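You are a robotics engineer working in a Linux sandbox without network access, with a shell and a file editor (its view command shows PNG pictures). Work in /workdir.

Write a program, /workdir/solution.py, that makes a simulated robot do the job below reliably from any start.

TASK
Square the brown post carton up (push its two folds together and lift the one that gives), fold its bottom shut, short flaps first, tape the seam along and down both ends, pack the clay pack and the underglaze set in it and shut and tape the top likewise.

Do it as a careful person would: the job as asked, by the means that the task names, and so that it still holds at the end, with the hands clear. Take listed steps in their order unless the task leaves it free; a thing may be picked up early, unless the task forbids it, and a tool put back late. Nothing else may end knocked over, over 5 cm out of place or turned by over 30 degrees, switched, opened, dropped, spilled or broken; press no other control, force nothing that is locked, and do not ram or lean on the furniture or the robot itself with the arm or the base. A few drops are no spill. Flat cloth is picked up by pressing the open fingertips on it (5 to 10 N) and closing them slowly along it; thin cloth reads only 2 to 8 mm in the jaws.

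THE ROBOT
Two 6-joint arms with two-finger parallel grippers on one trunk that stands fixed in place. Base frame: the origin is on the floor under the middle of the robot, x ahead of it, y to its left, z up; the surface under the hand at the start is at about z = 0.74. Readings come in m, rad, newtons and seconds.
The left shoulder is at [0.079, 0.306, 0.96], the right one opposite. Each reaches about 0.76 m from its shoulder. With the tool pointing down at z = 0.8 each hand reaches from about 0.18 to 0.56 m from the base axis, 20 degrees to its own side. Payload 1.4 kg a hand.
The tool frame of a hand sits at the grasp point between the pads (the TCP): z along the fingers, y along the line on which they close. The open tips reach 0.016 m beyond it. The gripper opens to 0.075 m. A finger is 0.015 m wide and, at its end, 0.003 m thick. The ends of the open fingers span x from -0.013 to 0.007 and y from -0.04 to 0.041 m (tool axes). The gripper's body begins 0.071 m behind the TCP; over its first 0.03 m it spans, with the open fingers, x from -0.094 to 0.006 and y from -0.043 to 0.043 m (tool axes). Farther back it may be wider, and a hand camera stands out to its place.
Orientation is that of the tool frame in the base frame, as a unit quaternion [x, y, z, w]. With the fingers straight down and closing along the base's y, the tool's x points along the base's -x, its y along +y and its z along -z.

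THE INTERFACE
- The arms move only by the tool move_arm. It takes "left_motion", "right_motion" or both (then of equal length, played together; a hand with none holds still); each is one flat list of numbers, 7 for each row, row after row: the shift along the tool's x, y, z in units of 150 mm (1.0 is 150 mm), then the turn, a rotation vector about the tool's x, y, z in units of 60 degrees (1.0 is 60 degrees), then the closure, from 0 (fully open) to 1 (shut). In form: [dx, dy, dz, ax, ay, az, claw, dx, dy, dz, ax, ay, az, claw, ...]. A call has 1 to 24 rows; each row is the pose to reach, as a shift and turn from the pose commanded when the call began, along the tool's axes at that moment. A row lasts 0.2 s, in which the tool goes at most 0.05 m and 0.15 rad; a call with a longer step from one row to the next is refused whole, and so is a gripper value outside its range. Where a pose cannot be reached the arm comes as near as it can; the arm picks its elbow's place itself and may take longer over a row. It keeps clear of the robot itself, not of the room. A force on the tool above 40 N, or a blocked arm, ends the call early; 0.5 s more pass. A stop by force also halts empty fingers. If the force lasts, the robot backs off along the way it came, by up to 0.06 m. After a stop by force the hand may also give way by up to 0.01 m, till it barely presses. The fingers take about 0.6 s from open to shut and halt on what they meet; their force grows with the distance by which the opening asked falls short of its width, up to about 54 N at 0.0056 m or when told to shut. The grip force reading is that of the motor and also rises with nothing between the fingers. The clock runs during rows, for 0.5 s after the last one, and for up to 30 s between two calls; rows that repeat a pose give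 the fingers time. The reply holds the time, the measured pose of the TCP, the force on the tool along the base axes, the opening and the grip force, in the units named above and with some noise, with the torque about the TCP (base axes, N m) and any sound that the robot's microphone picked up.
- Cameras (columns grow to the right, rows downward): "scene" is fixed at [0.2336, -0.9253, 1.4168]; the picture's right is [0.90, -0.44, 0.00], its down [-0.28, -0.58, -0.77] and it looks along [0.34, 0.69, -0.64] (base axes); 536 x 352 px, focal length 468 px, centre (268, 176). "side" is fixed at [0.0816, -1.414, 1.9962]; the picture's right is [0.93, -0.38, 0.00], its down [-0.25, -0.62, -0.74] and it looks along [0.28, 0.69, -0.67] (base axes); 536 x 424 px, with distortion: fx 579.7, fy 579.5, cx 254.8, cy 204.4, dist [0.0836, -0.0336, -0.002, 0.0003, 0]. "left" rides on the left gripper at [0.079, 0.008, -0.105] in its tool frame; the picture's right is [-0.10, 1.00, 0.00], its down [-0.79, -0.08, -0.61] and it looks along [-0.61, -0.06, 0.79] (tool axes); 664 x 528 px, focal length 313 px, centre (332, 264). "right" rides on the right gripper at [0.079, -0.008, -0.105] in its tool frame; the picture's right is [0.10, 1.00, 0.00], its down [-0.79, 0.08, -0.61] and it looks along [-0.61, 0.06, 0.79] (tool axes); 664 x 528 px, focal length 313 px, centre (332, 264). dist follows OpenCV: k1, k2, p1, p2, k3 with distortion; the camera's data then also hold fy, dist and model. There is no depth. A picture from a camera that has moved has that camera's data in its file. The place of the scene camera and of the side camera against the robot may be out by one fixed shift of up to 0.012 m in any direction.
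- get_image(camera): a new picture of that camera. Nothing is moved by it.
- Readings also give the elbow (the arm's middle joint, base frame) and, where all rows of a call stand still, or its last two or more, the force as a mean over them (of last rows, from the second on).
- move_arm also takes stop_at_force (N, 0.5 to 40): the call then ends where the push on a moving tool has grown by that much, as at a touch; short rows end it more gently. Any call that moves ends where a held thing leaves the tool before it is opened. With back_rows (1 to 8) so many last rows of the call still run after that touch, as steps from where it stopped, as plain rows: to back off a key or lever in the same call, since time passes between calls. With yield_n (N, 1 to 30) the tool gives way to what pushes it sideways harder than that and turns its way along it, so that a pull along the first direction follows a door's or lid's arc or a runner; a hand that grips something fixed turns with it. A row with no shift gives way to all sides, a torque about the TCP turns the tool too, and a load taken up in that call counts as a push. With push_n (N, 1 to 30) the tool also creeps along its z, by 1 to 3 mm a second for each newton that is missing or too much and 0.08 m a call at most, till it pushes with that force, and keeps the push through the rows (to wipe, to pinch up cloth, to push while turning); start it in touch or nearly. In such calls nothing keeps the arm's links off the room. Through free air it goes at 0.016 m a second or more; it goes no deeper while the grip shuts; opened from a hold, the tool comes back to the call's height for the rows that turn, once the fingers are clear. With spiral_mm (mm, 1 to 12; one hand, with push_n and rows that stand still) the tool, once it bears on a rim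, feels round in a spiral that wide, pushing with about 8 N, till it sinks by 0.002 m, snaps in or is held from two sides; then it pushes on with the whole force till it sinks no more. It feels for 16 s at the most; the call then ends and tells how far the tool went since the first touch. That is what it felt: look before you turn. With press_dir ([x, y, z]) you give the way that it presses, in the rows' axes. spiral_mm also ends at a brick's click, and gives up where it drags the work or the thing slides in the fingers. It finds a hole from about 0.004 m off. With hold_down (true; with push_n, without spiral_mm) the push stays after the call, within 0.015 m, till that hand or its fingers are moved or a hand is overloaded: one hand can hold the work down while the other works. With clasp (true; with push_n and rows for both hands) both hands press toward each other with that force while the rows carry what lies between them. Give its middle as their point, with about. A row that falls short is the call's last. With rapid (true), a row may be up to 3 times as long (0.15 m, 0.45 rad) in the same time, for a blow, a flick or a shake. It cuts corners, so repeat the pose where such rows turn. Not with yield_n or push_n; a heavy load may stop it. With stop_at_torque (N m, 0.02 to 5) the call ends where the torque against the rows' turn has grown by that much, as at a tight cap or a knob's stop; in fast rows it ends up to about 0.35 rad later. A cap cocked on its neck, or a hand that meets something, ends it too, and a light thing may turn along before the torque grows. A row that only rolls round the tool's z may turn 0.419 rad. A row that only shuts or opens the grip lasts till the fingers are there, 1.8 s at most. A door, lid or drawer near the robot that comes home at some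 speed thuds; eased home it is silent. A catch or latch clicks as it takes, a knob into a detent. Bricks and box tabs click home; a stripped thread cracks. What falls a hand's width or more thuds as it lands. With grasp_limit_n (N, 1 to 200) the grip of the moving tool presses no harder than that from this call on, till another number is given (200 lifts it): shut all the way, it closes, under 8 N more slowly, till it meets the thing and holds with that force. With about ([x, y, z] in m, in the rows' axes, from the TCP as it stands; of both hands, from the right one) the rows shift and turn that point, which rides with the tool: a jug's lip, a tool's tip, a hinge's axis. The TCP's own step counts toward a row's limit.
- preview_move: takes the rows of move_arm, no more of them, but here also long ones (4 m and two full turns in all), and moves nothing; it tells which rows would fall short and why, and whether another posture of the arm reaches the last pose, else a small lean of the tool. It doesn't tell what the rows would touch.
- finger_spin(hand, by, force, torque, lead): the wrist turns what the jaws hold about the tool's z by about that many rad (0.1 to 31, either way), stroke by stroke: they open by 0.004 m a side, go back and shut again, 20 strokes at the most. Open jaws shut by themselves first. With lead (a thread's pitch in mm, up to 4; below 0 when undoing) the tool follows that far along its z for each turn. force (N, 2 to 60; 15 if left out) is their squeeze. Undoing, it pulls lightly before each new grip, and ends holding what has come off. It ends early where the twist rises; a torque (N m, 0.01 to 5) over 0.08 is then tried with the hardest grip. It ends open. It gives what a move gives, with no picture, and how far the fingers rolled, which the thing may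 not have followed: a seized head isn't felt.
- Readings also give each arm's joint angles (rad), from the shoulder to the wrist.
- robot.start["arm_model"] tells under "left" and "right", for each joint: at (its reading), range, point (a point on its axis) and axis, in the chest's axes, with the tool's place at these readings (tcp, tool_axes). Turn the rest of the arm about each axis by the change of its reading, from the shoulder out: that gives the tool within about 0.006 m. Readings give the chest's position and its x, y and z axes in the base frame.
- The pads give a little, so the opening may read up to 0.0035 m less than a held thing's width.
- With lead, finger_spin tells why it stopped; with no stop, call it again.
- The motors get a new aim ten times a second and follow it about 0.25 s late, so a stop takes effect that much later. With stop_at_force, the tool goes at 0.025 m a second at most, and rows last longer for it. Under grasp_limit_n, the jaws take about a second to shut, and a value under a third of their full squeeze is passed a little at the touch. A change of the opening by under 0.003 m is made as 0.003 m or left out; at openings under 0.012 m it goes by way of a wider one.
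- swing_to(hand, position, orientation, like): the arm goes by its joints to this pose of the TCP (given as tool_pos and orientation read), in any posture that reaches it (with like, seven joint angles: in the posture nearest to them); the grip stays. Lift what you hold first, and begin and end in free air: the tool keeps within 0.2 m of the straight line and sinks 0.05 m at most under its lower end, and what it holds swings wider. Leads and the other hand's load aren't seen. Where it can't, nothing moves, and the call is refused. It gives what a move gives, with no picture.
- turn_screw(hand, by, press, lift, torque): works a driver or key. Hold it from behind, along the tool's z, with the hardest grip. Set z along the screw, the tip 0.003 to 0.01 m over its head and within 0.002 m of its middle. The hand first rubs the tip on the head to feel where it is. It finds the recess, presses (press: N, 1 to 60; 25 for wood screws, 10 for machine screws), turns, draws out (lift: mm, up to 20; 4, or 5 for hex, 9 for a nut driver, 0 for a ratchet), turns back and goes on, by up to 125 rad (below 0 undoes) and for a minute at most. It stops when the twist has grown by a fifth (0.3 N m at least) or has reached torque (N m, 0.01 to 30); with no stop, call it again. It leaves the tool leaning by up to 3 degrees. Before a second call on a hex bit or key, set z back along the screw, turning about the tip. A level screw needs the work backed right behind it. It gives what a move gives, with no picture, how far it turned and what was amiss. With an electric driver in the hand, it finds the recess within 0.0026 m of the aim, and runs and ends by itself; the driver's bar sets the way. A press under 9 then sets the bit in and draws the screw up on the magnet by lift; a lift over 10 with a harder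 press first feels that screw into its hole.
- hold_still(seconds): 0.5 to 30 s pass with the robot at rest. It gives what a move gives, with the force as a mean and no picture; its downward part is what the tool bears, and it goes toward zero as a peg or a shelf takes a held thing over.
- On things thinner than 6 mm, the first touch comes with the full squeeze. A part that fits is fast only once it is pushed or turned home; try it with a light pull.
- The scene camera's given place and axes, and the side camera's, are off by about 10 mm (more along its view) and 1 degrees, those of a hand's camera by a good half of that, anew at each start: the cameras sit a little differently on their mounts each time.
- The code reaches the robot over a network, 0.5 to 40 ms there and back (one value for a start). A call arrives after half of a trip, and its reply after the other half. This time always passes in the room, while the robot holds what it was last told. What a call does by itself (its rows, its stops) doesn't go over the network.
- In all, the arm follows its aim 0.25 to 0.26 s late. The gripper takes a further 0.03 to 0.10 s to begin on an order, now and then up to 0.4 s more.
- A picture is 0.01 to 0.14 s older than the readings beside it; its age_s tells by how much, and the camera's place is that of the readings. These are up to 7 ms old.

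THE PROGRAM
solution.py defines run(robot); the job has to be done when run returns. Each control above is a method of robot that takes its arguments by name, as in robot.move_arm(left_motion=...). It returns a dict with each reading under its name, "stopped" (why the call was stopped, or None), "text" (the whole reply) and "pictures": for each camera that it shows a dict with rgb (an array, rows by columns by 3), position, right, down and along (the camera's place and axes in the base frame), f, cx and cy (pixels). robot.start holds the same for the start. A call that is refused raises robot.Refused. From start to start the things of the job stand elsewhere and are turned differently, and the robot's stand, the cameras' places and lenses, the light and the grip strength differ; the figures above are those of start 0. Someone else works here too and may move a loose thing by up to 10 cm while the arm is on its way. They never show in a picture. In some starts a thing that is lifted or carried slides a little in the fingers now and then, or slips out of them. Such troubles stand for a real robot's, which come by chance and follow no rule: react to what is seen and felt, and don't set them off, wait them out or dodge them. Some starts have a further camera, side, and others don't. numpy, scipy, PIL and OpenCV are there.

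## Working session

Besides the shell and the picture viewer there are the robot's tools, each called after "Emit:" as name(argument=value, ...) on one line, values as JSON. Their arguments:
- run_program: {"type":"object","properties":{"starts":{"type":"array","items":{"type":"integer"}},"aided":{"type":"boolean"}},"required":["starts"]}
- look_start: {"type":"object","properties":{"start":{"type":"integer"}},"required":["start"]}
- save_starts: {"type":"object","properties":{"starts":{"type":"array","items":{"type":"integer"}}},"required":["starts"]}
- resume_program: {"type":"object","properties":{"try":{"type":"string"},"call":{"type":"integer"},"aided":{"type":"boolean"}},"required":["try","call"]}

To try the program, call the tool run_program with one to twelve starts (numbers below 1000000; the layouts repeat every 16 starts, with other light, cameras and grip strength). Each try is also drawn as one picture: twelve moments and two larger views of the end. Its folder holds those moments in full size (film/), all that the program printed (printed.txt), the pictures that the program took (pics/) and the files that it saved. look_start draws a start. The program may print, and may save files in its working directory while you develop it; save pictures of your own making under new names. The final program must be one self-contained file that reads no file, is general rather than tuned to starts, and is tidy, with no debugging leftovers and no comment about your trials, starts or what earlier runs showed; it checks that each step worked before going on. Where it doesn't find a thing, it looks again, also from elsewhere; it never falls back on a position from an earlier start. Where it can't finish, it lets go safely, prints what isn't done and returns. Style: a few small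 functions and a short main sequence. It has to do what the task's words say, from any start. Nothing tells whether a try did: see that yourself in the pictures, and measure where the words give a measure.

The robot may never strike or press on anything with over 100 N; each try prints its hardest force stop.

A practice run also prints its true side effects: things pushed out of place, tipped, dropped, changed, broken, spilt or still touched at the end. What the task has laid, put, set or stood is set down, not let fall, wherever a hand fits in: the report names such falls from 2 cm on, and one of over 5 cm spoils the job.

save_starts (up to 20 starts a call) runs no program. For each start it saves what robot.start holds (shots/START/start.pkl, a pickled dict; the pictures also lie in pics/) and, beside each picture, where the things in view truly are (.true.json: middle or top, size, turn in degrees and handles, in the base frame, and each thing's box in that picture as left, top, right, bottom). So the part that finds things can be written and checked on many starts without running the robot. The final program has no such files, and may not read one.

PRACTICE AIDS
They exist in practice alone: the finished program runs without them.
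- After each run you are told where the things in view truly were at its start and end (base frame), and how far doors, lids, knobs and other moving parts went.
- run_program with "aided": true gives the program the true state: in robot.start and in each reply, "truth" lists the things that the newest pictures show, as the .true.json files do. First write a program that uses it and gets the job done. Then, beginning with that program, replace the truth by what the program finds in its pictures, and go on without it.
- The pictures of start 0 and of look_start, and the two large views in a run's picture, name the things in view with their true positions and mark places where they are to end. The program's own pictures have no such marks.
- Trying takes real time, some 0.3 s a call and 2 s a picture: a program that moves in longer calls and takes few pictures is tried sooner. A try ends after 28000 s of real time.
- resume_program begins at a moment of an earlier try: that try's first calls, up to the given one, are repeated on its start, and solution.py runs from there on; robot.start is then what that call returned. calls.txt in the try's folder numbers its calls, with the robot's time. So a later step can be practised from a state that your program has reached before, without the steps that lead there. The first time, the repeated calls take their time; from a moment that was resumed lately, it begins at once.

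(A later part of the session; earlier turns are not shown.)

Emit:
run_program(starts=[3,9,10,12,13,15], aided=true)

```text
start 3: the program ran to its end; ended at 1369 s after 598 calls; force stops 9, the hardest at 40 N; side effects: none; picture: runs/083_start3/film.png
truly, at the start (base frame, m): brown post carton middle [0.525, -0.16, 0.742], turned -90.0 degrees; clay pack middle [0.399, 0.032, 0.757], turned 96.0 degrees; brown post carton inside top [0.48, -0.16, 0.818], turned -90.0 degrees; underglaze set middle [0.585, 0.172, 0.758], turned 21.0 degrees; brown post carton back bottom flap middle [0.436, -0.31, 0.751], turned to 0.0 degrees (shut 90.0, open 0.0); brown post carton front bottom flap middle [0.436, -0.16, 0.742], turned to 0.0 degrees (shut 90.0, open 0.0); brown post carton left bottom flap middle [0.44, -0.125, 0.748], turned to 0.0 degrees (shut 90.0, open 0.0); brown post carton back wall middle [0.525, -0.31, 0.751], turned to 178.0 degrees (shut 90.0, open 0.0); brown post carton left wall middle [0.525, -0.125, 0.748], turned to 2.0 degrees (shut 90.0, open 0.0); brown post carton back top flap middle [0.614, -0.31, 0.751], turned to 0.0 degrees (shut 90.0, open 0.0); brown post carton front top flap middle [0.614, -0.16, 0.742], turned to 0.0 degrees (shut 90.0, open 0.0); brown post carton left top flap middle [0.61, -0.125, 0.748], turned to 0.0 degrees (shut 90.0, open 0.0); red tape gun middle [0.554, -0.581, 0.769], turned 10.0 degrees
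truly, at the end (base frame, m): brown post carton middle [0.399, -0.029, 0.866], turned -90.0 degrees; clay pack middle [0.399, 0.255, 0.757], turned 90.0 degrees; brown post carton inside top [0.476, -0.029, 0.911], turned -90.0 degrees; underglaze set middle [0.497, 0.256, 0.758], turned -90.0 degrees; brown post carton right bottom flap middle [0.475, -0.102, 0.915], turned to 87.7 degrees (shut 90.0, open 0.0); brown post carton front bottom flap middle [0.429, -0.029, 0.94], turned to 52.7 degrees (shut 90.0, open 0.0); brown post carton right wall middle [0.476, -0.14, 0.866], turned to 90.7 degrees (shut 90.0, open 0.0); brown post carton back bottom flap middle [0.526, -0.027, 0.945], turned to 44.1 degrees (shut 90.0, open 0.0); brown post carton right top flap middle [0.475, -0.14, 0.782], turned to -0.0 degrees (shut 90.0, open 0.0); brown post carton left bottom flap middle [0.477, 0.045, 0.915], turned to 87.3 degrees (shut 90.0, open 0.0); brown post carton front top flap middle [0.399, -0.029, 0.778], turned to 0.6 degrees (shut 90.0, open 0.0); brown post carton back wall middle [0.553, -0.027, 0.866], turned to 89.3 degrees (shut 90.0, open 0.0); brown post carton left wall middle [0.476, 0.084, 0.866], turned to 90.7 degrees (shut 90.0, open 0.0); brown post carton back top flap middle [0.552, -0.027, 0.778], turned to 1.4 degrees (shut 90.0, open 0.0); brown post carton left top flap middle [0.476, 0.084, 0.782], turned to 0.0 degrees (shut 90.0, open 0.0)
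truly, parts that move: brown post carton back bottom flap turns from 90 (shut) to 0 (open) degrees: 0 at the start, -10.1 to 76.2 on the way, 44.1 at the end; brown post carton front bottom flap turns from 90 (shut) to 0 (open) degrees: 0 at the start, -1.3 to 90 on the way, 52.7 at the end; brown post carton left bottom flap turns from 90 (shut) to 0 (open) degrees: 0 at the start, -0.1 to 144.1 on the way, 87.3 at the end; brown post carton back wall turns from 90 (shut) to 0 (open) degrees: 178 at the start, 46.6 to 178 on the way, 89.3 at the end; brown post carton left wall turns from 90 (shut) to 0 (open) degrees: 2 at the start, 2 to 133.4 on the way, 90.7 at the end; brown post carton back top flap turns from 90 (shut) to 0 (open) degrees: 0 at the start, -0.1 to 4.7 on the way, 1.4 at the end; brown post carton front top flap turns from 90 (shut) to 0 (open) degrees: 0 at the start, -0.2 to 5.3 on the way, 0.6 at the end; brown post carton left top flap turns from 90 (shut) to 0 (open) degrees: 0 at the start, 0 to 0 on the way, 0 at the end
moving the clay pack aside: stopped in row 4 (left hand): the held thing left the tool; the commanded pose is now the measured one
laying the tape gun in its place: stopped in row 4 (right hand): the arm was blocked; the commanded pose is now the measured one
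taping: the tape gun was not found
laying the tape gun in its place: stopped in row 4 (right hand): the arm was blocked; the commanded pose is now the measured one
taping: the tape gun was not found
laying the tape gun in its place: the tape gun is no longer where it was
taping: the tape gun was not found
laying the tape gun in its place: stopped in row 4 (right hand): the arm was blocked; the commanded pose is now the measured one
taping: the tape gun was not found
laying the tape gun in its place: stopped in row 4 (right hand): the arm was blocked; the commanded pose is now the measured one
taping: the tape gun was not found
laying the tape gun in its place: the tape gun is no longer where it was
laying the tape gun in its place: the tape gun is no longer where it was
laying the tape gun in its place: the tape gun is no longer where it was
laying the tape gun in its place: the tape gun is no longer where it was
laying the tape gun in its place: the tape gun is no longer where it was
laying the tape gun in its place: the tape gun is no longer where it was
laying the tape gun in its place: the tape gun is no longer where it was
laying the tape gun in its place: the tape gun is no longer where it was
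taping: laying the tape gun in its place did not work
FAILED tape_seam taping did not work
END 598 1369

start 9: the program ran to its end; ended at 69 s after 37 calls; force stops 0; side effects: none; picture: runs/083_start9/film.png
truly, at the start (base frame, m): brown post carton middle [0.483, -0.185, 0.742], turned -93.0 degrees; clay pack middle [0.453, 0.053, 0.757], turned -46.0 degrees; brown post carton inside top [0.439, -0.183, 0.818], turned -93.0 degrees; underglaze set middle [0.576, 0.015, 0.758], turned 119.0 degrees; brown post carton front bottom flap middle [0.395, -0.181, 0.742], turned to 0.0 degrees (shut 90.0, open 0.0); brown post carton left bottom flap middle [0.4, -0.146, 0.748], turned to 0.0 degrees (shut 90.0, open 0.0); brown post carton back bottom flap middle [0.387, -0.33, 0.751], turned to 0.0 degrees (shut 90.0, open 0.0); brown post carton right bottom flap middle [0.39, -0.366, 0.744], turned to -0.0 degrees (shut 90.0, open 0.0); brown post carton left wall middle [0.485, -0.15, 0.748], turned to 2.0 degrees (shut 90.0, open 0.0); brown post carton back wall middle [0.476, -0.335, 0.751], turned to 178.0 degrees (shut 90.0, open 0.0); brown post carton right wall middle [0.474, -0.37, 0.744], turned to 2.0 degrees (shut 90.0, open 0.0); brown post carton left top flap middle [0.57, -0.154, 0.748], turned to 0.0 degrees (shut 90.0, open 0.0); brown post carton front top flap middle [0.572, -0.189, 0.742], turned to 0.0 degrees (shut 90.0, open 0.0); brown post carton back top flap middle [0.565, -0.339, 0.751], turned to 0.0 degrees (shut 90.0, open 0.0); brown post carton right top flap middle [0.559, -0.374, 0.744], turned to -0.0 degrees (shut 90.0, open 0.0)
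truly, at the end (base frame, m): brown post carton middle [0.483, -0.185, 0.742], turned -93.0 degrees; clay pack middle [0.453, 0.053, 0.757], turned -46.0 degrees; brown post carton inside top [0.439, -0.183, 0.818], turned -93.0 degrees; underglaze set middle [0.576, 0.015, 0.758], turned 119.0 degrees; brown post carton left bottom flap middle [0.4, -0.146, 0.748], turned to 0.0 degrees (shut 90.0, open 0.0); brown post carton front bottom flap middle [0.395, -0.181, 0.742], turned to 0.0 degrees (shut 90.0, open 0.0); brown post carton left wall middle [0.485, -0.15, 0.748], turned to 2.0 degrees (shut 90.0, open 0.0); brown post carton back bottom flap middle [0.387, -0.33, 0.751], turned to 0.0 degrees (shut 90.0, open 0.0); brown post carton right bottom flap middle [0.39, -0.366, 0.744], turned to -0.0 degrees (shut 90.0, open 0.0); brown post carton back wall middle [0.476, -0.335, 0.751], turned to 178.0 degrees (shut 90.0, open 0.0); brown post carton left top flap middle [0.57, -0.154, 0.748], turned to 0.0 degrees (shut 90.0, open 0.0); brown post carton front top flap middle [0.572, -0.189, 0.742], turned to 0.0 degrees (shut 90.0, open 0.0); brown post carton right wall middle [0.474, -0.37, 0.744], turned to 2.0 degrees (shut 90.0, open 0.0)
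truly, parts that move: brown post carton front bottom flap turns from 90 (shut) to 0 (open) degrees: 0 at the start, 0 to 0 on the way, 0 at the end; brown post carton left bottom flap turns from 90 (shut) to 0 (open) degrees: 0 at the start, 0 to 0 on the way, 0 at the end; brown post carton back bottom flap turns from 90 (shut) to 0 (open) degrees: 0 at the start, 0 to 0 on the way, 0 at the end; brown post carton right bottom flap turns from 90 (shut) to 0 (open) degrees: -0 at the start, -0 to -0 on the way, -0 at the end; brown post carton left wall turns from 90 (shut) to 0 (open) degrees: 2 at the start, 2 to 2 on the way, 2 at the end; brown post carton back wall turns from 90 (shut) to 0 (open) degrees: 178 at the start, 178 to 178 on the way, 178 at the end; brown post carton right wall turns from 90 (shut) to 0 (open) degrees: 2 at the start, 2 to 2 on the way, 2 at the end; brown post carton left top flap turns from 90 (shut) to 0 (open) degrees: 0 at the start, 0 to 0 on the way, 0 at the end
FAILED get_bearings the carton was not found
END 37 69

start 10: the program ran to its end; ended at 1439 s after 888 calls; force stops 0; side effects: none; picture: runs/083_start10/film.png
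truly, at the start (base frame, m): brown post carton middle [0.43, -0.066, 0.742], turned -70.0 degrees; clay pack middle [0.43, 0.115, 0.757], turned 165.0 degrees; brown post carton inside top [0.389, -0.081, 0.818], turned -70.0 degrees; underglaze set middle [0.553, 0.243, 0.758], turned 86.0 degrees; red tape gun middle [0.498, -0.466, 0.769], turned 10.0 degrees; brown post carton right bottom flap middle [0.414, -0.269, 0.744], turned to -0.0 degrees (shut 90.0, open 0.0); brown post carton back bottom flap middle [0.398, -0.237, 0.751], turned to 0.0 degrees (shut 90.0, open 0.0); brown post carton back wall middle [0.482, -0.207, 0.751], turned to 178.0 degrees (shut 90.0, open 0.0)
truly, at the end (base frame, m): brown post carton middle [0.523, -0.027, 0.792], turned -98.0 degrees; clay pack middle [0.484, -0.009, 0.763], turned -97.0 degrees; brown post carton inside top [0.447, -0.017, 0.748], turned -98.0 degrees; underglaze set middle [0.419, 0.001, 0.765], turned -99.0 degrees; brown post carton right top flap middle [0.437, -0.09, 0.839], turned to 90.0 degrees (shut 90.0, open 0.0); brown post carton left top flap middle [0.457, 0.056, 0.839], turned to 90.0 degrees (shut 90.0, open 0.0); brown post carton back top flap middle [0.409, -0.012, 0.843], turned to 90.3 degrees (shut 90.0, open 0.0); brown post carton right wall middle [0.432, -0.128, 0.792], turned to 89.8 degrees (shut 90.0, open 0.0); brown post carton left wall middle [0.462, 0.094, 0.792], turned to 89.8 degrees (shut 90.0, open 0.0); brown post carton front top flap middle [0.486, -0.022, 0.843], turned to 90.3 degrees (shut 90.0, open 0.0); brown post carton back wall middle [0.371, -0.007, 0.792], turned to 90.2 degrees (shut 90.0, open 0.0); brown post carton left bottom flap middle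 [0.457, 0.056, 0.745], turned to 89.7 degrees (shut 90.0, open 0.0); brown post carton back bottom flap middle [0.409, -0.012, 0.742], turned to 90.0 degrees (shut 90.0, open 0.0); brown post carton front bottom flap middle [0.486, -0.022, 0.742], turned to 90.0 degrees (shut 90.0, open 0.0)
truly, parts that move: brown post carton right bottom flap turns from 90 (shut) to 0 (open) degrees: -0 at the start, -0 to 145.4 on the way, 89.7 at the end; brown post carton back bottom flap turns from 90 (shut) to 0 (open) degrees: 0 at the start, -10.9 to 90.3 on the way, 90 at the end; brown post carton back wall turns from 90 (shut) to 0 (open) degrees: 178 at the start, 46.8 to 178 on the way, 90.2 at the end; brown post carton front bottom flap turns from 90 (shut) to 0 (open) degrees: 0 at the start, -0.1 to 90.3 on the way, 90 at the end; brown post carton left bottom flap turns from 90 (shut) to 0 (open) degrees: 0 at the start, -0.3 to 142.1 on the way, 89.7 at the end; brown post carton left wall turns from 90 (shut) to 0 (open) degrees: 2 at the start, 2 to 133.2 on the way, 89.8 at the end; brown post carton left top flap turns from 90 (shut) to 0 (open) degrees: 0 at the start, 0 to 136.3 on the way, 90 at the end; brown post carton front top flap turns from 90 (shut) to 0 (open) degrees: 0 at the start, -1.9 to 90.3 on the way, 90.3 at the end
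moving the clay pack aside: the clay pack is not in the fingers
taping: stopped in row 1 (right hand): the held thing left the tool; the commanded pose is now the measured one
END 888 1439

start 12: the program ran to its end; ended at 1222 s after 772 calls; force stops 0; side effects: none; picture: runs/083_start12/film.png
truly, at the start (base frame, m): brown post carton middle [0.533, -0.058, 0.742], turned -105.0 degrees; clay pack middle [0.56, 0.15, 0.757], turned -116.0 degrees; brown post carton inside top [0.49, -0.046, 0.818], turned -105.0 degrees; underglaze set middle [0.531, 0.261, 0.758], turned -173.0 degrees; red tape gun middle [0.496, -0.396, 0.769], turned 7.0 degrees; brown post carton right bottom flap middle [0.404, -0.215, 0.744], turned to -0.0 degrees (shut 90.0, open 0.0); brown post carton right wall middle [0.486, -0.237, 0.744], turned to 2.0 degrees (shut 90.0, open 0.0); brown post carton back bottom flap middle [0.409, -0.18, 0.751], turned to 0.0 degrees (shut 90.0, open 0.0); brown post carton back wall middle [0.495, -0.202, 0.751], turned to 178.0 degrees (shut 90.0, open 0.0); cloths class drawer middle [0.434, -0.892, 1.005], slid to 0.0 (shut 0.0, open 0.176); kidneys class drawer middle [0.434, -0.892, 0.897], slid to 0.0 (shut 0.0, open 0.176); brown post carton back top flap middle [0.581, -0.225, 0.751], turned to 0.0 degrees (shut 90.0, open 0.0); fine brushes class drawer middle [0.434, -0.892, 0.789], slid to 0.0 (shut 0.0, open 0.176)
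truly, at the end (base frame, m): brown post carton middle [0.537, -0.018, 0.792], turned -96.0 degrees; clay pack middle [0.498, 0.001, 0.763], turned -96.0 degrees; brown post carton inside top [0.461, -0.01, 0.748], turned -96.0 degrees; underglaze set middle [0.432, 0.009, 0.765], turned -97.0 degrees; brown post carton right top flap middle [0.452, -0.083, 0.839], turned to 90.0 degrees (shut 90.0, open 0.0); brown post carton left top flap middle [0.469, 0.063, 0.839], turned to 90.0 degrees (shut 90.0, open 0.0); brown post carton back top flap middle [0.422, -0.006, 0.843], turned to 90.3 degrees (shut 90.0, open 0.0); brown post carton right wall middle [0.448, -0.121, 0.792], turned to 89.8 degrees (shut 90.0, open 0.0); brown post carton front top flap middle [0.499, -0.014, 0.843], turned to 90.3 degrees (shut 90.0, open 0.0); brown post carton left wall middle [0.473, 0.101, 0.792], turned to 89.8 degrees (shut 90.0, open 0.0); brown post carton back wall middle [0.384, -0.001, 0.792], turned to 90.2 degrees (shut 90.0, open 0.0); brown post carton left bottom flap middle [0.469, 0.063, 0.745], turned to 89.7 degrees (shut 90.0, open 0.0); brown post carton back bottom flap middle [0.422, -0.006, 0.742], turned to 90.0 degrees (shut 90.0, open 0.0); brown post carton front bottom flap middle [0.499, -0.014, 0.742], turned to 90.0 degrees (shut 90.0, open 0.0); red tape gun middle [0.493, -0.395, 0.769], turned 8.0 degrees
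truly, parts that move: brown post carton right bottom flap turns from 90 (shut) to 0 (open) degrees: -0 at the start, -0 to 144.5 on the way, 89.7 at the end; brown post carton right wall turns from 90 (shut) to 0 (open) degrees: 2 at the start, 2 to 133.6 on the way, 89.8 at the end; brown post carton back bottom flap turns from 90 (shut) to 0 (open) degrees: 0 at the start, -10.4 to 90.3 on the way, 90 at the end; brown post carton back wall turns from 90 (shut) to 0 (open) degrees: 178 at the start, 46.4 to 178 on the way, 90.2 at the end; cloths class drawer slides from 0 (shut) to 176 (open) mm: 0 at the start, 0 to 0 on the way, 0 at the end; kidneys class drawer slides from 0 (shut) to 176 (open) mm: 0 at the start, 0 to 0 on the way, 0 at the end; brown post carton back top flap turns from 90 (shut) to 0 (open) degrees: 0 at the start, -10.3 to 90.3 on the way, 90.3 at the end; fine brushes class drawer slides from 0 (shut) to 176 (open) mm: 0 at the start, 0 to 0 on the way, 0 at the end
END 772 1222

start 13: the program ran to its end; ended at 1607 s after 990 calls; force stops 0; side effects: none; picture: runs/083_start13/film.png
truly, at the start (base frame, m): brown post carton middle [0.395, -0.012, 0.742], turned -85.0 degrees; clay pack middle [0.42, 0.187, 0.757], turned 137.0 degrees; brown post carton inside top [0.351, -0.016, 0.818], turned -85.0 degrees; underglaze set middle [0.554, 0.132, 0.758], turned -10.0 degrees; brown post carton back bottom flap middle [0.32, -0.169, 0.751], turned to 0.0 degrees (shut 90.0, open 0.0); brown post carton front bottom flap middle [0.307, -0.02, 0.742], turned to 0.0 degrees (shut 90.0, open 0.0); brown post carton left bottom flap middle [0.308, 0.016, 0.748], turned to 0.0 degrees (shut 90.0, open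 0.0); brown post carton left wall middle [0.392, 0.023, 0.748], turned to 2.0 degrees (shut 90.0, open 0.0); brown post carton right bottom flap middle [0.328, -0.204, 0.744], turned to -0.0 degrees (shut 90.0, open 0.0); brown post carton back wall middle [0.409, -0.161, 0.751], turned to 178.0 degrees (shut 90.0, open 0.0); brown post carton right wall middle [0.412, -0.196, 0.744], turned to 2.0 degrees (shut 90.0, open 0.0); brown post carton left top flap middle [0.477, 0.031, 0.748], turned to 0.0 degrees (shut 90.0, open 0.0); brown post carton front top flap middle [0.484, -0.004, 0.742], turned to 0.0 degrees (shut 90.0, open 0.0); brown post carton back top flap middle [0.497, -0.153, 0.751], turned to 0.0 degrees (shut 90.0, open 0.0); brown post carton right top flap middle [0.497, -0.188, 0.744], turned to -0.0 degrees (shut 90.0, open 0.0)
truly, at the end (base frame, m): brown post carton middle [0.528, -0.027, 0.792], turned -97.0 degrees; clay pack middle [0.491, -0.01, 0.763], turned 83.0 degrees; brown post carton inside top [0.452, -0.018, 0.748], turned -97.0 degrees; underglaze set middle [0.425, -0.001, 0.765], turned 83.0 degrees; brown post carton right top flap middle [0.442, -0.092, 0.839], turned to 90.0 degrees (shut 90.0, open 0.0); brown post carton back top flap middle [0.413, -0.014, 0.843], turned to 90.3 degrees (shut 90.0, open 0.0); brown post carton left top flap middle [0.461, 0.055, 0.839], turned to 90.0 degrees (shut 90.0, open 0.0); brown post carton right wall middle [0.438, -0.129, 0.792], turned to 89.5 degrees (shut 90.0, open 0.0); brown post carton front top flap middle [0.49, -0.023, 0.843], turned to 90.3 degrees (shut 90.0, open 0.0); brown post carton left wall middle [0.465, 0.093, 0.792], turned to 89.5 degrees (shut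 90.0, open 0.0); brown post carton back wall middle [0.375, -0.009, 0.792], turned to 90.5 degrees (shut 90.0, open 0.0); brown post carton right bottom flap middle [0.442, -0.092, 0.745], turned to 89.7 degrees (shut 90.0, open 0.0); brown post carton left bottom flap middle [0.461, 0.055, 0.745], turned to 89.7 degrees (shut 90.0, open 0.0); brown post carton back bottom flap middle [0.413, -0.014, 0.742], turned to 90.0 degrees (shut 90.0, open 0.0); brown post carton front bottom flap middle [0.49, -0.023, 0.742], turned to 90.0 degrees (shut 90.0, open 0.0)
truly, parts that move: brown post carton back bottom flap turns from 90 (shut) to 0 (open) degrees: 0 at the start, -11.7 to 90.3 on the way, 90 at the end; brown post carton front bottom flap turns from 90 (shut) to 0 (open) degrees: 0 at the start, -0.7 to 90.3 on the way, 90 at the end; brown post carton left bottom flap turns from 90 (shut) to 0 (open) degrees: 0 at the start, 0 to 142.9 on the way, 89.7 at the end; brown post carton left wall turns from 90 (shut) to 0 (open) degrees: 2 at the start, 2 to 132 on the way, 89.5 at the end; brown post carton right bottom flap turns from 90 (shut) to 0 (open) degrees: -0 at the start, -0 to 144.3 on the way, 89.7 at the end; brown post carton back wall turns from 90 (shut) to 0 (open) degrees: 178 at the start, 48 to 178 on the way, 90.5 at the end; brown post carton right wall turns from 90 (shut) to 0 (open) degrees: 2 at the start, 2 to 132 on the way, 89.5 at the end; brown post carton left top flap turns from 90 (shut) to 0 (open) degrees: 0 at the start, 0 to 136.3 on the way, 90 at the end
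moving the underglaze set aside: the fingers did not get round the underglaze set
moving the underglaze set aside: the fingers did not get round the underglaze set
taping: stopped in row 12 (right hand): the held thing left the tool; the commanded pose is now the measured one
laying the tape gun in its place: row 4 steps farther than a row can; nothing moved
END 990 1607

start 15: the program ran to its end; ended at 1453 s after 903 calls; force stops 1, the hardest at 42 N; side effects: none; picture: runs/083_start15/film.png
truly, at the start (base frame, m): brown post carton middle [0.506, -0.104, 0.742], turned -93.0 degrees; clay pack middle [0.538, 0.24, 0.757], turned 9.0 degrees; brown post carton inside top [0.462, -0.102, 0.818], turned -93.0 degrees; underglaze set middle [0.505, 0.097, 0.758], turned 74.0 degrees; brown post carton right bottom flap middle [0.413, -0.285, 0.744], turned to -0.0 degrees (shut 90.0, open 0.0); brown post carton back bottom flap middle [0.411, -0.249, 0.751], turned to 0.0 degrees (shut 90.0, open 0.0); brown post carton right wall middle [0.498, -0.289, 0.744], turned to 2.0 degrees (shut 90.0, open 0.0); red tape gun middle [0.553, -0.535, 0.769], turned 3.0 degrees; brown post carton back wall middle [0.5, -0.253, 0.751], turned to 178.0 degrees (shut 90.0, open 0.0); brown post carton right top flap middle [0.583, -0.292, 0.744], turned to -0.0 degrees (shut 90.0, open 0.0)
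truly, at the end (base frame, m): brown post carton middle [0.528, -0.011, 0.792], turned -93.0 degrees; clay pack middle [0.49, 0.003, 0.764], turned -91.0 degrees; brown post carton inside top [0.451, -0.007, 0.748], turned -93.0 degrees; underglaze set middle [0.421, 0.006, 0.765], turned -94.0 degrees; brown post carton right top flap middle [0.447, -0.081, 0.839], turned to 90.0 degrees (shut 90.0, open 0.0); brown post carton back top flap middle [0.412, -0.005, 0.843], turned to 90.3 degrees (shut 90.0, open 0.0); brown post carton left top flap middle [0.455, 0.066, 0.839], turned to 90.0 degrees (shut 90.0, open 0.0); brown post carton right wall middle [0.445, -0.119, 0.792], turned to 89.9 degrees (shut 90.0, open 0.0); brown post carton front top flap middle [0.49, -0.009, 0.843], turned to 90.3 degrees (shut 90.0, open 0.0); brown post carton left wall middle [0.457, 0.104, 0.792], turned to 89.9 degrees (shut 90.0, open 0.0); brown post carton back wall middle [0.374, -0.003, 0.792], turned to 90.1 degrees (shut 90.0, open 0.0); brown post carton left bottom flap middle [0.455, 0.066, 0.745], turned to 89.7 degrees (shut 90.0, open 0.0); brown post carton back bottom flap middle [0.412, -0.005, 0.742], turned to 90.0 degrees (shut 90.0, open 0.0); brown post carton front bottom flap middle [0.49, -0.009, 0.742], turned to 90.0 degrees (shut 90.0, open 0.0)
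truly, parts that move: brown post carton right bottom flap turns from 90 (shut) to 0 (open) degrees: -0 at the start, -0 to 143.5 on the way, 89.7 at the end; brown post carton back bottom flap turns from 90 (shut) to 0 (open) degrees: 0 at the start, -11 to 90.3 on the way, 90 at the end; brown post carton right wall turns from 90 (shut) to 0 (open) degrees: 2 at the start, 2 to 134.1 on the way, 89.9 at the end; brown post carton back wall turns from 90 (shut) to 0 (open) degrees: 178 at the start, 45.9 to 178 on the way, 90.1 at the end; brown post carton right top flap turns from 90 (shut) to 0 (open) degrees: -0 at the start, -0 to 145.3 on the way, 90 at the end; brown post carton front bottom flap turns from 90 (shut) to 0 (open) degrees: 0 at the start, -0.1 to 90.3 on the way, 90 at the end; brown post carton left bottom flap turns from 90 (shut) to 0 (open) degrees: 0 at the start, 0 to 143.7 on the way, 89.7 at the end; brown post carton left wall turns from 90 (shut) to 0 (open) degrees: 2 at the start, 2 to 134.1 on the way, 89.9 at the end
packing the underglaze set: stopped in row 1 (left hand): the force on the tool passed its limit at 42 N (the readings are from after the stop); the c
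END 903 1453
```

```bash
cd /workdir; ls; ls runs | tail -20; wc -l src/p*.py; cat dev/lg.sh
```

```text
dev
pics
runs
shots
solution.py
src
start0
tab.py
v
074_start0
075_start0
076_start1
076_start3
076_start4
076_start6
076_start7
076_start8
077_start3
078_start3
079_start3
080_start3
081_start3
082_start7
083_start10
083_start12
083_start13
083_start15
083_start3
083_start9
  298 src/p1_core.py
  134 src/p2_cal.py
  293 src/p3_vision.py
  100 src/p4_find.py
  139 src/p5_hands.py
   89 src/p6_square.py
  173 src/p7_fold.py
  163 src/p8_tape.py
   77 src/p9_pack.py
 1466 total
#!/bin/bash
cat /workdir/runs/$1*/log.txt | sed 's/bb=90 fb=90 lb=90 rb=90//; s/bt=90 ft=90 lt=90 rt=90//; s/  */ /g; s/gun err/g/; s/roller//; s/\[ /[/g; s/; the commanded pose.*//' | cut -c1-${2:-130}
```

```bash
cd /workdir/src; cat p1_core.py p2_cal.py
```

```text
"""Square up, shut, pack and tape a post carton with two soft arms and their hand cameras.

Places are in the base frame with heights counted from the table top. On the carton, u runs
along the seam to the robot's right and v runs away from the robot.
"""
from contextlib import suppress
from itertools import combinations

import cv2
import numpy as np
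from scipy.optimize import least_squares
from scipy.spatial.transform import Rotation

X, Y, Z = np.eye(3)
rad, norm, inv = np.radians, np.linalg.norm, np.linalg.inv


class Trouble(Exception):
    """Something did not go as planned."""


# ---------------------------------------------------------------- geometry

def unit(v):
    return np.asarray(v, float) / norm(v, axis=-1, keepdims=True)


def rot(v):
    return cv2.Rodrigues(np.asarray(v, float))[0]


def pose(p, R=np.eye(3)):
    T = np.eye(4)
    T[:3, :3], T[:3, 3] = R, p
    return T


def screw(x):
    """The pose for a shift and a rotation vector."""
    return pose(x[:3], rot(x[3:6]))


def between(A, B):
    """The shift and the rotation vector that lead from A to B, in A's axes."""
    D = inv(A) @ B
    return np.r_[D[:3, 3], Rotation.from_matrix(D[:3, :3]).as_rotvec()]


def put(T, points):
    return points @ T[:3, :3].T + T[:3, 3]


def moved(T, shift):
    return pose(shift) @ T


def level(p, yaw):
    return pose(p, rot(yaw * Z))


def heading(T):
    return np.arctan2(T[1, 0], T[0, 0])


def blend(A, B, part):
    """The pose part of the way from A to B."""
    return A @ screw(between(A, B) * part)


def near(A, B, shift, turn):
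    d = between(A, B)
    return norm(d[:3]) < shift and norm(d[3:]) < turn


def wrap(angle, period=2 * np.pi):
    return (angle + period / 2) % period - period / 2


def tip(p, along, x):
    """The tool pose with the fingertips at p, pointing along a direction."""
    z = unit(along)
    y = unit(np.cross(z, x))
    return pose(p - 0.016 * z, np.column_stack([np.cross(y, z), y, z]))


# ---------------------------------------------------------------- arms

LOW = np.array([-2.52, -1.47, 0.48, -1.47, 0.10, -1.99])
HIGH = np.array([2.95, 1.99, 2.99, 1.47, 3.04, 1.99])
UPPER, FORE, ELBOW_BEND = 0.264, 0.2523, 0.2402
STIFFNESS = np.array([80, 80, 80, 10, 10, 10.0])
FLEX = np.array([0.0012, 0.0012, 0.0012, 0.008, 0.010, 0.012])
FRICTION = np.array([0.0035, 0.0105, 0.0075, 0.0045, 0.0055, 0.0045])
HAND_WEIGHT, HAND_MIDDLE = np.array([0, 22, 8, 7, 8, 10.0]), np.array([-0.032, 0, -0.096])
TIPS = 0.016 * Z


class Arm:
    """One arm. `read` and `sent` are motor angles; `q` and `T` are the true angles and tool pose."""

    def __init__(self, bot, name, side):
        self.bot, self.name, self.side = bot, name, side
        self.claw, self.load, self.holds = 0.0, (0.0, TIPS), None
        self.set_errors(np.zeros(18))
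        self.update(bot.robot.start)
        self.sent = self.read
        picture = bot.robot.start["pictures"][name]
        axes = np.column_stack([picture[k] for k in ("right", "down", "along")])
        self.mount = inv(self.place(self.read)) @ pose(picture["position"] - 0.74 * Z, axes)

    def set_errors(self, x):
        """Take the zero errors of the joints, and the errors of the shoulder's and camera's place."""
        self.zero, self.skew = x[:6], screw(x[12:])
        self.low, self.high = LOW + np.maximum(self.zero, 0), HIGH + np.minimum(self.zero, 0)
        self.base = moved(screw(x[6:12]), [0.06, -0.3 * self.side, 0.22])

    def update(self, reply):
        self.read = np.delete(reply[self.name + "_joint angles"], 2)
        self.width = reply[self.name + "_width"]

    @property
    def q(self):
        return self.read + self.bend(self.read)

    @property
    def T(self):
        return self.place(self.q)

    def chain(self, q):
        """The tool pose seen from the shoulder, and the Jacobian."""
        turn, aside, roll = self.side * np.array([q[0], np.pi / 2 - q[4], q[5]])
        out, n = np.array([[np.cos(turn), np.sin(turn), 0], [-np.sin(turn), np.cos(turn), 0]])
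        upper, fore, hand = (np.sin(t) * out + np.cos(t) * Z for t in np.cumsum(q[1:4]) - [0, ELBOW_BEND, 0])
        joints = np.cumsum([0 * Z, 0.02 * out, UPPER * upper, FORE * fore, 0.074 * hand, 0 * Z], 0)
        z, x0 = np.cos(aside) * hand + np.sin(aside) * n, np.cross(n, hand)
        x = np.cos(roll) * x0 + np.sin(roll) * np.cross(z, x0)
        p = joints[-1] + 0.1663 * z + 0.044 * x
        axes = np.array([self.side * Z, n, n, n, self.side * x0, self.side * z])
        return pose(p, np.column_stack([x, np.cross(z, x), z])), np.c_[np.cross(axes, p - joints), axes].T

    def place(self, q):
        return self.base @ self.chain(q)[0]

    def camera(self, read):
        return self.place(read + self.bend(read)) @ self.mount @ self.skew

    def angles(self, T):
        """The joint angles for a tool pose, whether or not they are in range."""
        x, _, z, p = (inv(self.base) @ T)[:3].T
        wrist = p - 0.1663 * z - 0.044 * x
        out = unit(wrist * [1, 1, 0])
        n, pitch = np.cross(Z, out), np.arctan2(-z[2], z @ out)
        hand = np.cos(pitch) * out - np.sin(pitch) * Z
        w, x0 = wrist - 0.074 * hand - 0.02 * out, np.cross(n, hand)
        elbow = np.arccos(np.clip((w @ w - UPPER**2 - FORE**2) / (2 * UPPER * FORE), -1, 1))
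        lift = np.arctan2(w @ out, w[2]) - np.arctan2(FORE * np.sin(elbow), UPPER + FORE * np.cos(elbow))
        turn, aside = np.arctan2(out[1], out[0]), np.arcsin(z @ n)
        roll = np.arctan2(np.cross(x0, x) @ z, x0 @ x)
        return np.array([self.side * turn, lift, elbow + ELBOW_BEND, pitch + np.pi / 2 - lift - elbow - ELBOW_BEND,
                         np.pi / 2 - self.side * aside, self.side * roll])

    def margin(self, T):
        """How far the pose is from the end of a joint; below zero it is out of reach."""
        q = self.angles(T)
        return min(*(q - self.low), *(self.high - q))

    def reach(self, T):
        """Joint angles that put the fingertips where T has them, leaning as little as need be."""
        if self.margin(T) >= 0:
            return self.angles(T)
        miss = lambda q: between(T @ pose(TIPS), self.place(q) @ pose(TIPS)) * np.repeat([1, 0.02], 3)
        return least_squares(miss, np.clip(self.angles(T), self.low + 1e-3, self.high - 1e-3), bounds=(self.low, self.high)).x

    def torque(self, q, force, at):
        """The joint torques that give a force at a point of the tool."""
        T, J = self.chain(q)
        return J.T @ np.r_[force, np.cross(T[:3, :3] @ at, force)]

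    def bend(self, q):
        """True less read joint angles."""
        weight, middle = self.load
        return self.zero + FLEX * (HAND_WEIGHT * self.torque(q, -Z, HAND_MIDDLE) + self.torque(q, -weight * Z, middle))

    def order(self, q, force=0 * Z):
        """The motor angles that hold the soft arm at q while its fingertips, or the tape gun's roller, push with a force."""
        weight, middle = self.load
        at = put(inv(self.holds.hand), Gun.ROLLER) if isinstance(self.holds, Gun) else TIPS
        return (q - self.bend(q) + self.torque(q, weight * Z, middle) / STIFFNESS
                + self.torque(q, force, at) * (1 / STIFFNESS + FLEX))

    def lead(self, qs, force=0 * Z):
        """Motor angles that draw the arm through qs against the friction in its joints."""
        drag, orders = np.zeros(6), []
        for before, q in zip([self.q, *qs], qs):
            drag = np.clip(drag + 4 * (q - before), -FRICTION, FRICTION)
            orders.append(self.order(q, force) + drag)
        return orders

    def short_of(self, T):
        return norm(put(T, TIPS) - put(self.T, TIPS))

    def spring(self, T):
        """The force that holds the fingertips back from where T has them."""
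        J = np.array([self.torque(self.q, e, TIPS) for e in (X, Y, Z)])
        return np.linalg.solve(J / STIFFNESS @ J.T, put(T, TIPS) - put(self.T, TIPS))

    def move(self, *poses, force=0 * Z, step=0.04):
        self.bot.move({self: poses}, {self: force}, step)

    def grip(self, claw, limit=200):
        self.claw = claw
        self.bot.send({self: [self.sent] * 6}, grasp_limit_n=limit)

    def regain(self):
        """After a call that was cut short, tell the motors anew to stay where they are."""
        self.sent = np.clip(self.order(self.q), LOW, HIGH)
        T = moved(self.chain(self.sent)[0], [0.06, -0.3 * self.side, 0.96])
        self.bot.call("swing_to", hand=self.name, position=T[:3, 3].tolist(),
                      orientation=Rotation.from_matrix(T[:3, :3]).as_quat().tolist(),
                      like=np.insert(self.sent, 2, 0).tolist())


def pieces(A, B, step, turn):
    d = between(A, B)
    return int(max(norm(d[:3]) / step, norm(d[3:]) / turn)) + 1


class Bot:
    """Both arms."""

    def __init__(self, robot):
        self.robot, self.heard_snap = robot, False
        self.arms = self.left, self.right = Arm(self, "left", -1), Arm(self, "right", 1)

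    def call(self, tool, **args):
        try:
            reply = getattr(self.robot, tool)(**args)
        except self.robot.Refused as refusal:
            raise Trouble(str(refusal)) from refusal
        for arm in self.arms:
            arm.update(reply)
        self.heard_snap |= "snap" in reply["text"]
        return reply

    def wait(self, seconds):
        self.call("hold_still", seconds=seconds)

    def send(self, orders, **options):
        """Play motor angles, given for each arm in equal numbers."""
        arms = list(orders)
        rows = [np.array([arm.sent for arm in arms])]
        for goal in np.clip(np.stack(list(orders.values()), 1), LOW - 0.04, HIGH + 0.04):
            n = max(pieces(arm.place(a), arm.place(b), 0.047, 0.14) for arm, a, b in zip(arms, rows[-1], goal))
            rows += list(np.linspace(rows[-1], goal, n + 1)[1:])
        for i in range(1, len(rows), 24):
            part, motions = np.array(rows[i:i + 24]), {}
            for arm, qs in zip(arms, part.swapaxes(0, 1)):
                steps = [between(arm.place(arm.sent), arm.place(q)) / np.repeat([0.15, rad(60)], 3) for q in qs]
                motions[arm.name + "_motion"] = np.c_[steps, np.full(len(qs), arm.claw)].ravel().tolist()
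            reply = self.call("move_arm", **motions, **options)
            for arm, q in zip(arms, part[-1]):
                arm.sent = q
            if reply["stopped"] or "out of reach" in reply["text"]:
                arrived = all(near(arm.place(arm.read), arm.place(arm.sent), 0.02, 0.12) for arm in self.arms)
                for arm in self.arms:
                    arm.regain()
                if not (arrived and "blocked" in reply["text"]):
                    raise Trouble(reply["stopped"] or "a hand could not get there")

    def move(self, ways, forces=None, step=0.04):
        """Take each arm in straight lines through its poses, pushing with its force."""
        qs, now = {arm: [] for arm in ways}, [arm.T for arm in ways]
        for goals in zip(*ways.values()):
            n = max(pieces(A, B, step, min(0.12, 6 * step)) for A, B in zip(now, goals))
            for arm, A, B in zip(ways, now, goals):
                qs[arm] += [arm.reach(blend(A, B, k / n)) for k in range(1, n + 1)]
            now = goals
        self.send({arm: arm.lead(qs[arm], (forces or {}).get(arm, 0 * Z)) for arm in ways})

    def swing(self, goals):
        """Take each arm by its joints through free air to its angles."""
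        n = int(max(abs(q - arm.q).max() for arm, q in goals.items()) / 0.1) + 1
        ease = np.minimum(np.arange(1, n + 2) / n, 1)[:, None]
        self.send({arm: arm.lead(arm.q + ease * (q - arm.q)) for arm, q in goals.items()})

    def settle(self, goals, step=0.04):
        """Move to poses and then work off what friction leaves of the way."""
        self.move({arm: [T] for arm, T in goals.items()}, step=step)
        for _ in range(3):
            orders = {}
            for arm, T in goals.items():
                q = arm.reach(T)
                if arm.short_of(arm.place(q)) > 0.001:
                    lag, miss = arm.sent - arm.order(arm.q), q - arm.q
                    fresh = np.clip(4 * miss, -FRICTION, FRICTION)
                    orders[arm] = [arm.order(q) + np.where((lag - fresh) * np.sign(miss) > 0, lag, fresh)]
            if orders:
                self.send(orders)


# ---------------------------------------------------------------- cameras

HOME = rad([20, -1, 82, 78, 69, -20])
SURVEY = rad([[36, -26, 102, 70, 86, -41], [42, -26, 138, 29, 100, -39], [12, 22, 80, 72, 60, -89],
              [7, 32, 66, 70, 49, -2], [-4, 28, 97, 48, 34, 82], [-43, 5, 137, 50, 29, 43],
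              [-41, 13, 73, 78, 72, -8], [-9, -17, 92, 80, 108, -77], [30, -7, 139, 41, 148, -97],
              [28, 36, 74, 76, 122, -70], [26, 5, 80, 76, 105, 0], [20, -1, 82, 78, 69, -20]])
FINGERS = np.array([(220, 212), (264, 212), (264, 420), (305, 420), (305, 368), (395, 362), (388, 195), (432, 195),
                    (478, 262), (570, 322), (622, 400), (550, 490), (550, 528), (130, 528), (130, 478), (55, 400),
                    (82, 348), (188, 262)])

GREY, WHITE = (0, 360, 0, 0.17, 0.55), (0, 360, 0, 0.2, 1.18)
CARD, RED = (18, 28, 0.32, 1, 0.08), (0, 14, 0.35, 1, 0.15)
GREEN, PURPLE = (118, 60, 0.14, 1, 0.08), (255, 48, 0.18, 1, 0.1)


class View:
    """A picture from a hand camera."""

    def __init__(self, arm):
        picture = arm.bot.robot.get_image(camera=arm.name)["pictures"][arm.name]
        self.arm, self.read, self.rgb = arm, arm.read, picture["rgb"]
        self.C = arm.camera(arm.read)
        self.f, self.centre = picture["f"], np.array([picture["cx"], picture["cy"]]) - 0.5
        free = cv2.fillPoly(np.ones(self.rgb.shape[:2], np.uint8), [FINGERS if arm.claw == 0 else cv2.convexHull(FINGERS)], 0)
        self.free = free[:, ::-arm.side].copy()
        r, g, b = np.log(cv2.GaussianBlur(self.rgb.astype(np.float32), (0, 0), 0.7) + 25).transpose(2, 0, 1)
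        self.tone = np.dstack([r - b, 2 * g - r - b, 0.2 * (r + g + b)])

    def project(self, points):
        p = (points - self.C[:3, 3]) @ self.C[:3, :3]
        return p[..., :2] / np.maximum(p[..., 2:], 0.01) * self.f + self.centre

    def mask(self, colour):
        """Where the picture has a colour, given by its hue and saturation against the table's grey."""
        balanced = cv2.blur(self.rgb, (3, 3)) / self.arm.grey
        hue, strength, light = cv2.split(cv2.cvtColor(balanced.astype(np.float32), cv2.COLOR_RGB2HSV))
        first, span, weakest, strongest, darkest = colour
        found = ((hue - first) % 360 <= span) & (strength >= weakest) & (strength <= strongest) & (light > darkest)
        return cv2.medianBlur(found.astype(np.uint8), 3)


def features(view):
    """Rays and descriptors of the picture's features."""
    points, looks = cv2.SIFT_create(1500, contrastThreshold=0.03).detectAndCompute(view.rgb, view.free)
    xy = (np.array([p.pt for p in points]) - 0.25 - view.centre) / view.f
    return np.c_[xy, np.ones(len(xy))], np.sqrt(looks / looks.sum(1, keepdims=True))


def matches(views):
    """Rows of the numbers of two views from one camera, and of two rays that show the same point."""
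    found, rows = [features(view) for view in views], [np.zeros((0, 8))]
    for a, b in combinations(range(len(views)), 2):
        if views[a].arm is views[b].arm:
            unlike = 1 - found[a][1] @ found[b][1].T
            best, second = np.partition(unlike, 1)[:, :2].T
            clear = best < 0.6 * second
            p, q = found[a][0][clear], found[b][0][unlike.argmin(1)[clear]]
            if len(p) >= 15:
                _, agree = cv2.findEssentialMat(p[:, :2], q[:, :2], np.eye(3), cv2.USAC_MAGSAC, 0.999, 0.003)
                if agree is not None and agree.sum() >= 15:
                    k = np.flatnonzero(agree)[::agree.sum() // 50 + 1]
                    rows.append(np.c_[np.tile([a, b], (len(k), 1)), unit(p[k]), unit(q[k])])
    return np.vstack(rows)


def solve(misses, x, weights, widths, tight=np.ones_like):
    """Least squares that keeps x small and heeds a miss the less the farther it lies beyond each step's width."""
    y = misses(x)
    J = np.array([(misses(x + 1e-4 * e) - y) / 1e-4 for e in np.eye(len(x))]).T
    for width in widths:
        r, k = misses(x), tight(x)
        w = weights / (1 + (r / width)**2)
        x = x - np.linalg.solve(J.T @ (w[:, None] * J) + np.diag(k), J.T @ (w * r) + k * x)
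    return x


class Calibration:
    """The arms' errors, fitted so that rays to the same point meet and that things lie flat on the table."""
    SPREAD = np.repeat([0.012, 0.05, 0.05, 0.05, 0.05, 0.05, 0.02, 0.008, 0.005, 0.01], [1] * 6 + [3] * 4)
    PLAY, SLIDE = np.repeat([0.0005, 0.0018], 3), np.array([0.02, 0.02, 0, 0, 0, 0.1])

    def __init__(self, bot, views):
        self.bot, self.views, self.pairs, self.x = bot, views, matches(views), np.zeros(36 + 6 * len(views))
        for width, self.loose in (20, 5), (6, 5), (2, 5), (1, 3), (0.5, 1.5), (0.5, 0.7):
            self.x = solve(self.gaps, self.x, 0.5 / width**2, [width] * 5, self.tight)
        if (abs(self.gaps(self.x)) < 1).sum() < max(300, 0.6 * len(self.pairs)):
            raise Trouble("the pictures do not agree with the arms' readings")

    def tight(self, x):
        """How firmly each part of x is held to zero. A view that strays far from the readings is let go."""
        k, plays = np.ones_like(x), slice(36, len(self.x))
        k[plays] = np.repeat(1 / (self.loose**2 + 0.7 * (x[plays].reshape(-1, 6)**2).mean(1)), 6)
        return k

    def gaps(self, x):
        """Place arms and cameras by x; give by how many pixels the rays miss each other."""
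        for arm, errors in zip(self.bot.arms, x[:36].reshape(2, 18)):
            arm.set_errors(errors * self.SPREAD)
        for view, play in zip(self.views, x[36:].reshape(-1, 6)):
            view.C = view.arm.camera(view.read) @ screw(play * self.PLAY)
        A, B = np.array([view.C for view in self.views])[self.pairs[:, :2].T.astype(int)]
        p, q = (A[:, :3, :3] @ self.pairs[:, 2:5, None])[..., 0], (B[:, :3, :3] @ self.pairs[:, 5:, None])[..., 0]
        m, n = np.cross((A - B)[:, :3, 3], p), np.cross((A - B)[:, :3, 3], q)
        return (m * q).sum(1) / np.sqrt((m * m + n * n).sum(1)) * self.views[0].f

    def refine(self, things, marks, widths):
        """Take in the marks of things, and slide the things over the table to match."""
        def poses(x):
            return {thing: thing.changed(np.r_[slide * self.SLIDE, 0 * thing.joints])[0]
                    for thing, slide in zip(things, x[len(self.x):].reshape(-1, 6))}

        def misses(x):
            gaps, T = self.gaps(x[:len(self.x)]), poses(x)
            return np.concatenate([gaps, *(mark.misses(T[mark.thing], mark.thing.joints) for mark in marks)])

        weights = np.concatenate([np.full(len(self.pairs), 2.0), *(0.1 * mark.weights for mark in marks)])
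        widths = [np.where(np.arange(len(weights)) < len(self.pairs), 0.5, width) for width in widths]
        x = solve(misses, np.r_[self.x, np.zeros(6 * len(things))], weights, widths, self.tight)
        misses(x)
        for thing, T in poses(x).items():
            thing.T = T
        self.x = x[:len(self.x)]


def survey(bot):
    """Look at the table from many postures."""
    views = []
    for q in SURVEY:
        bot.swing({arm: q for arm in bot.arms})
        views += [View(arm) for arm in bot.arms]
    return views
```

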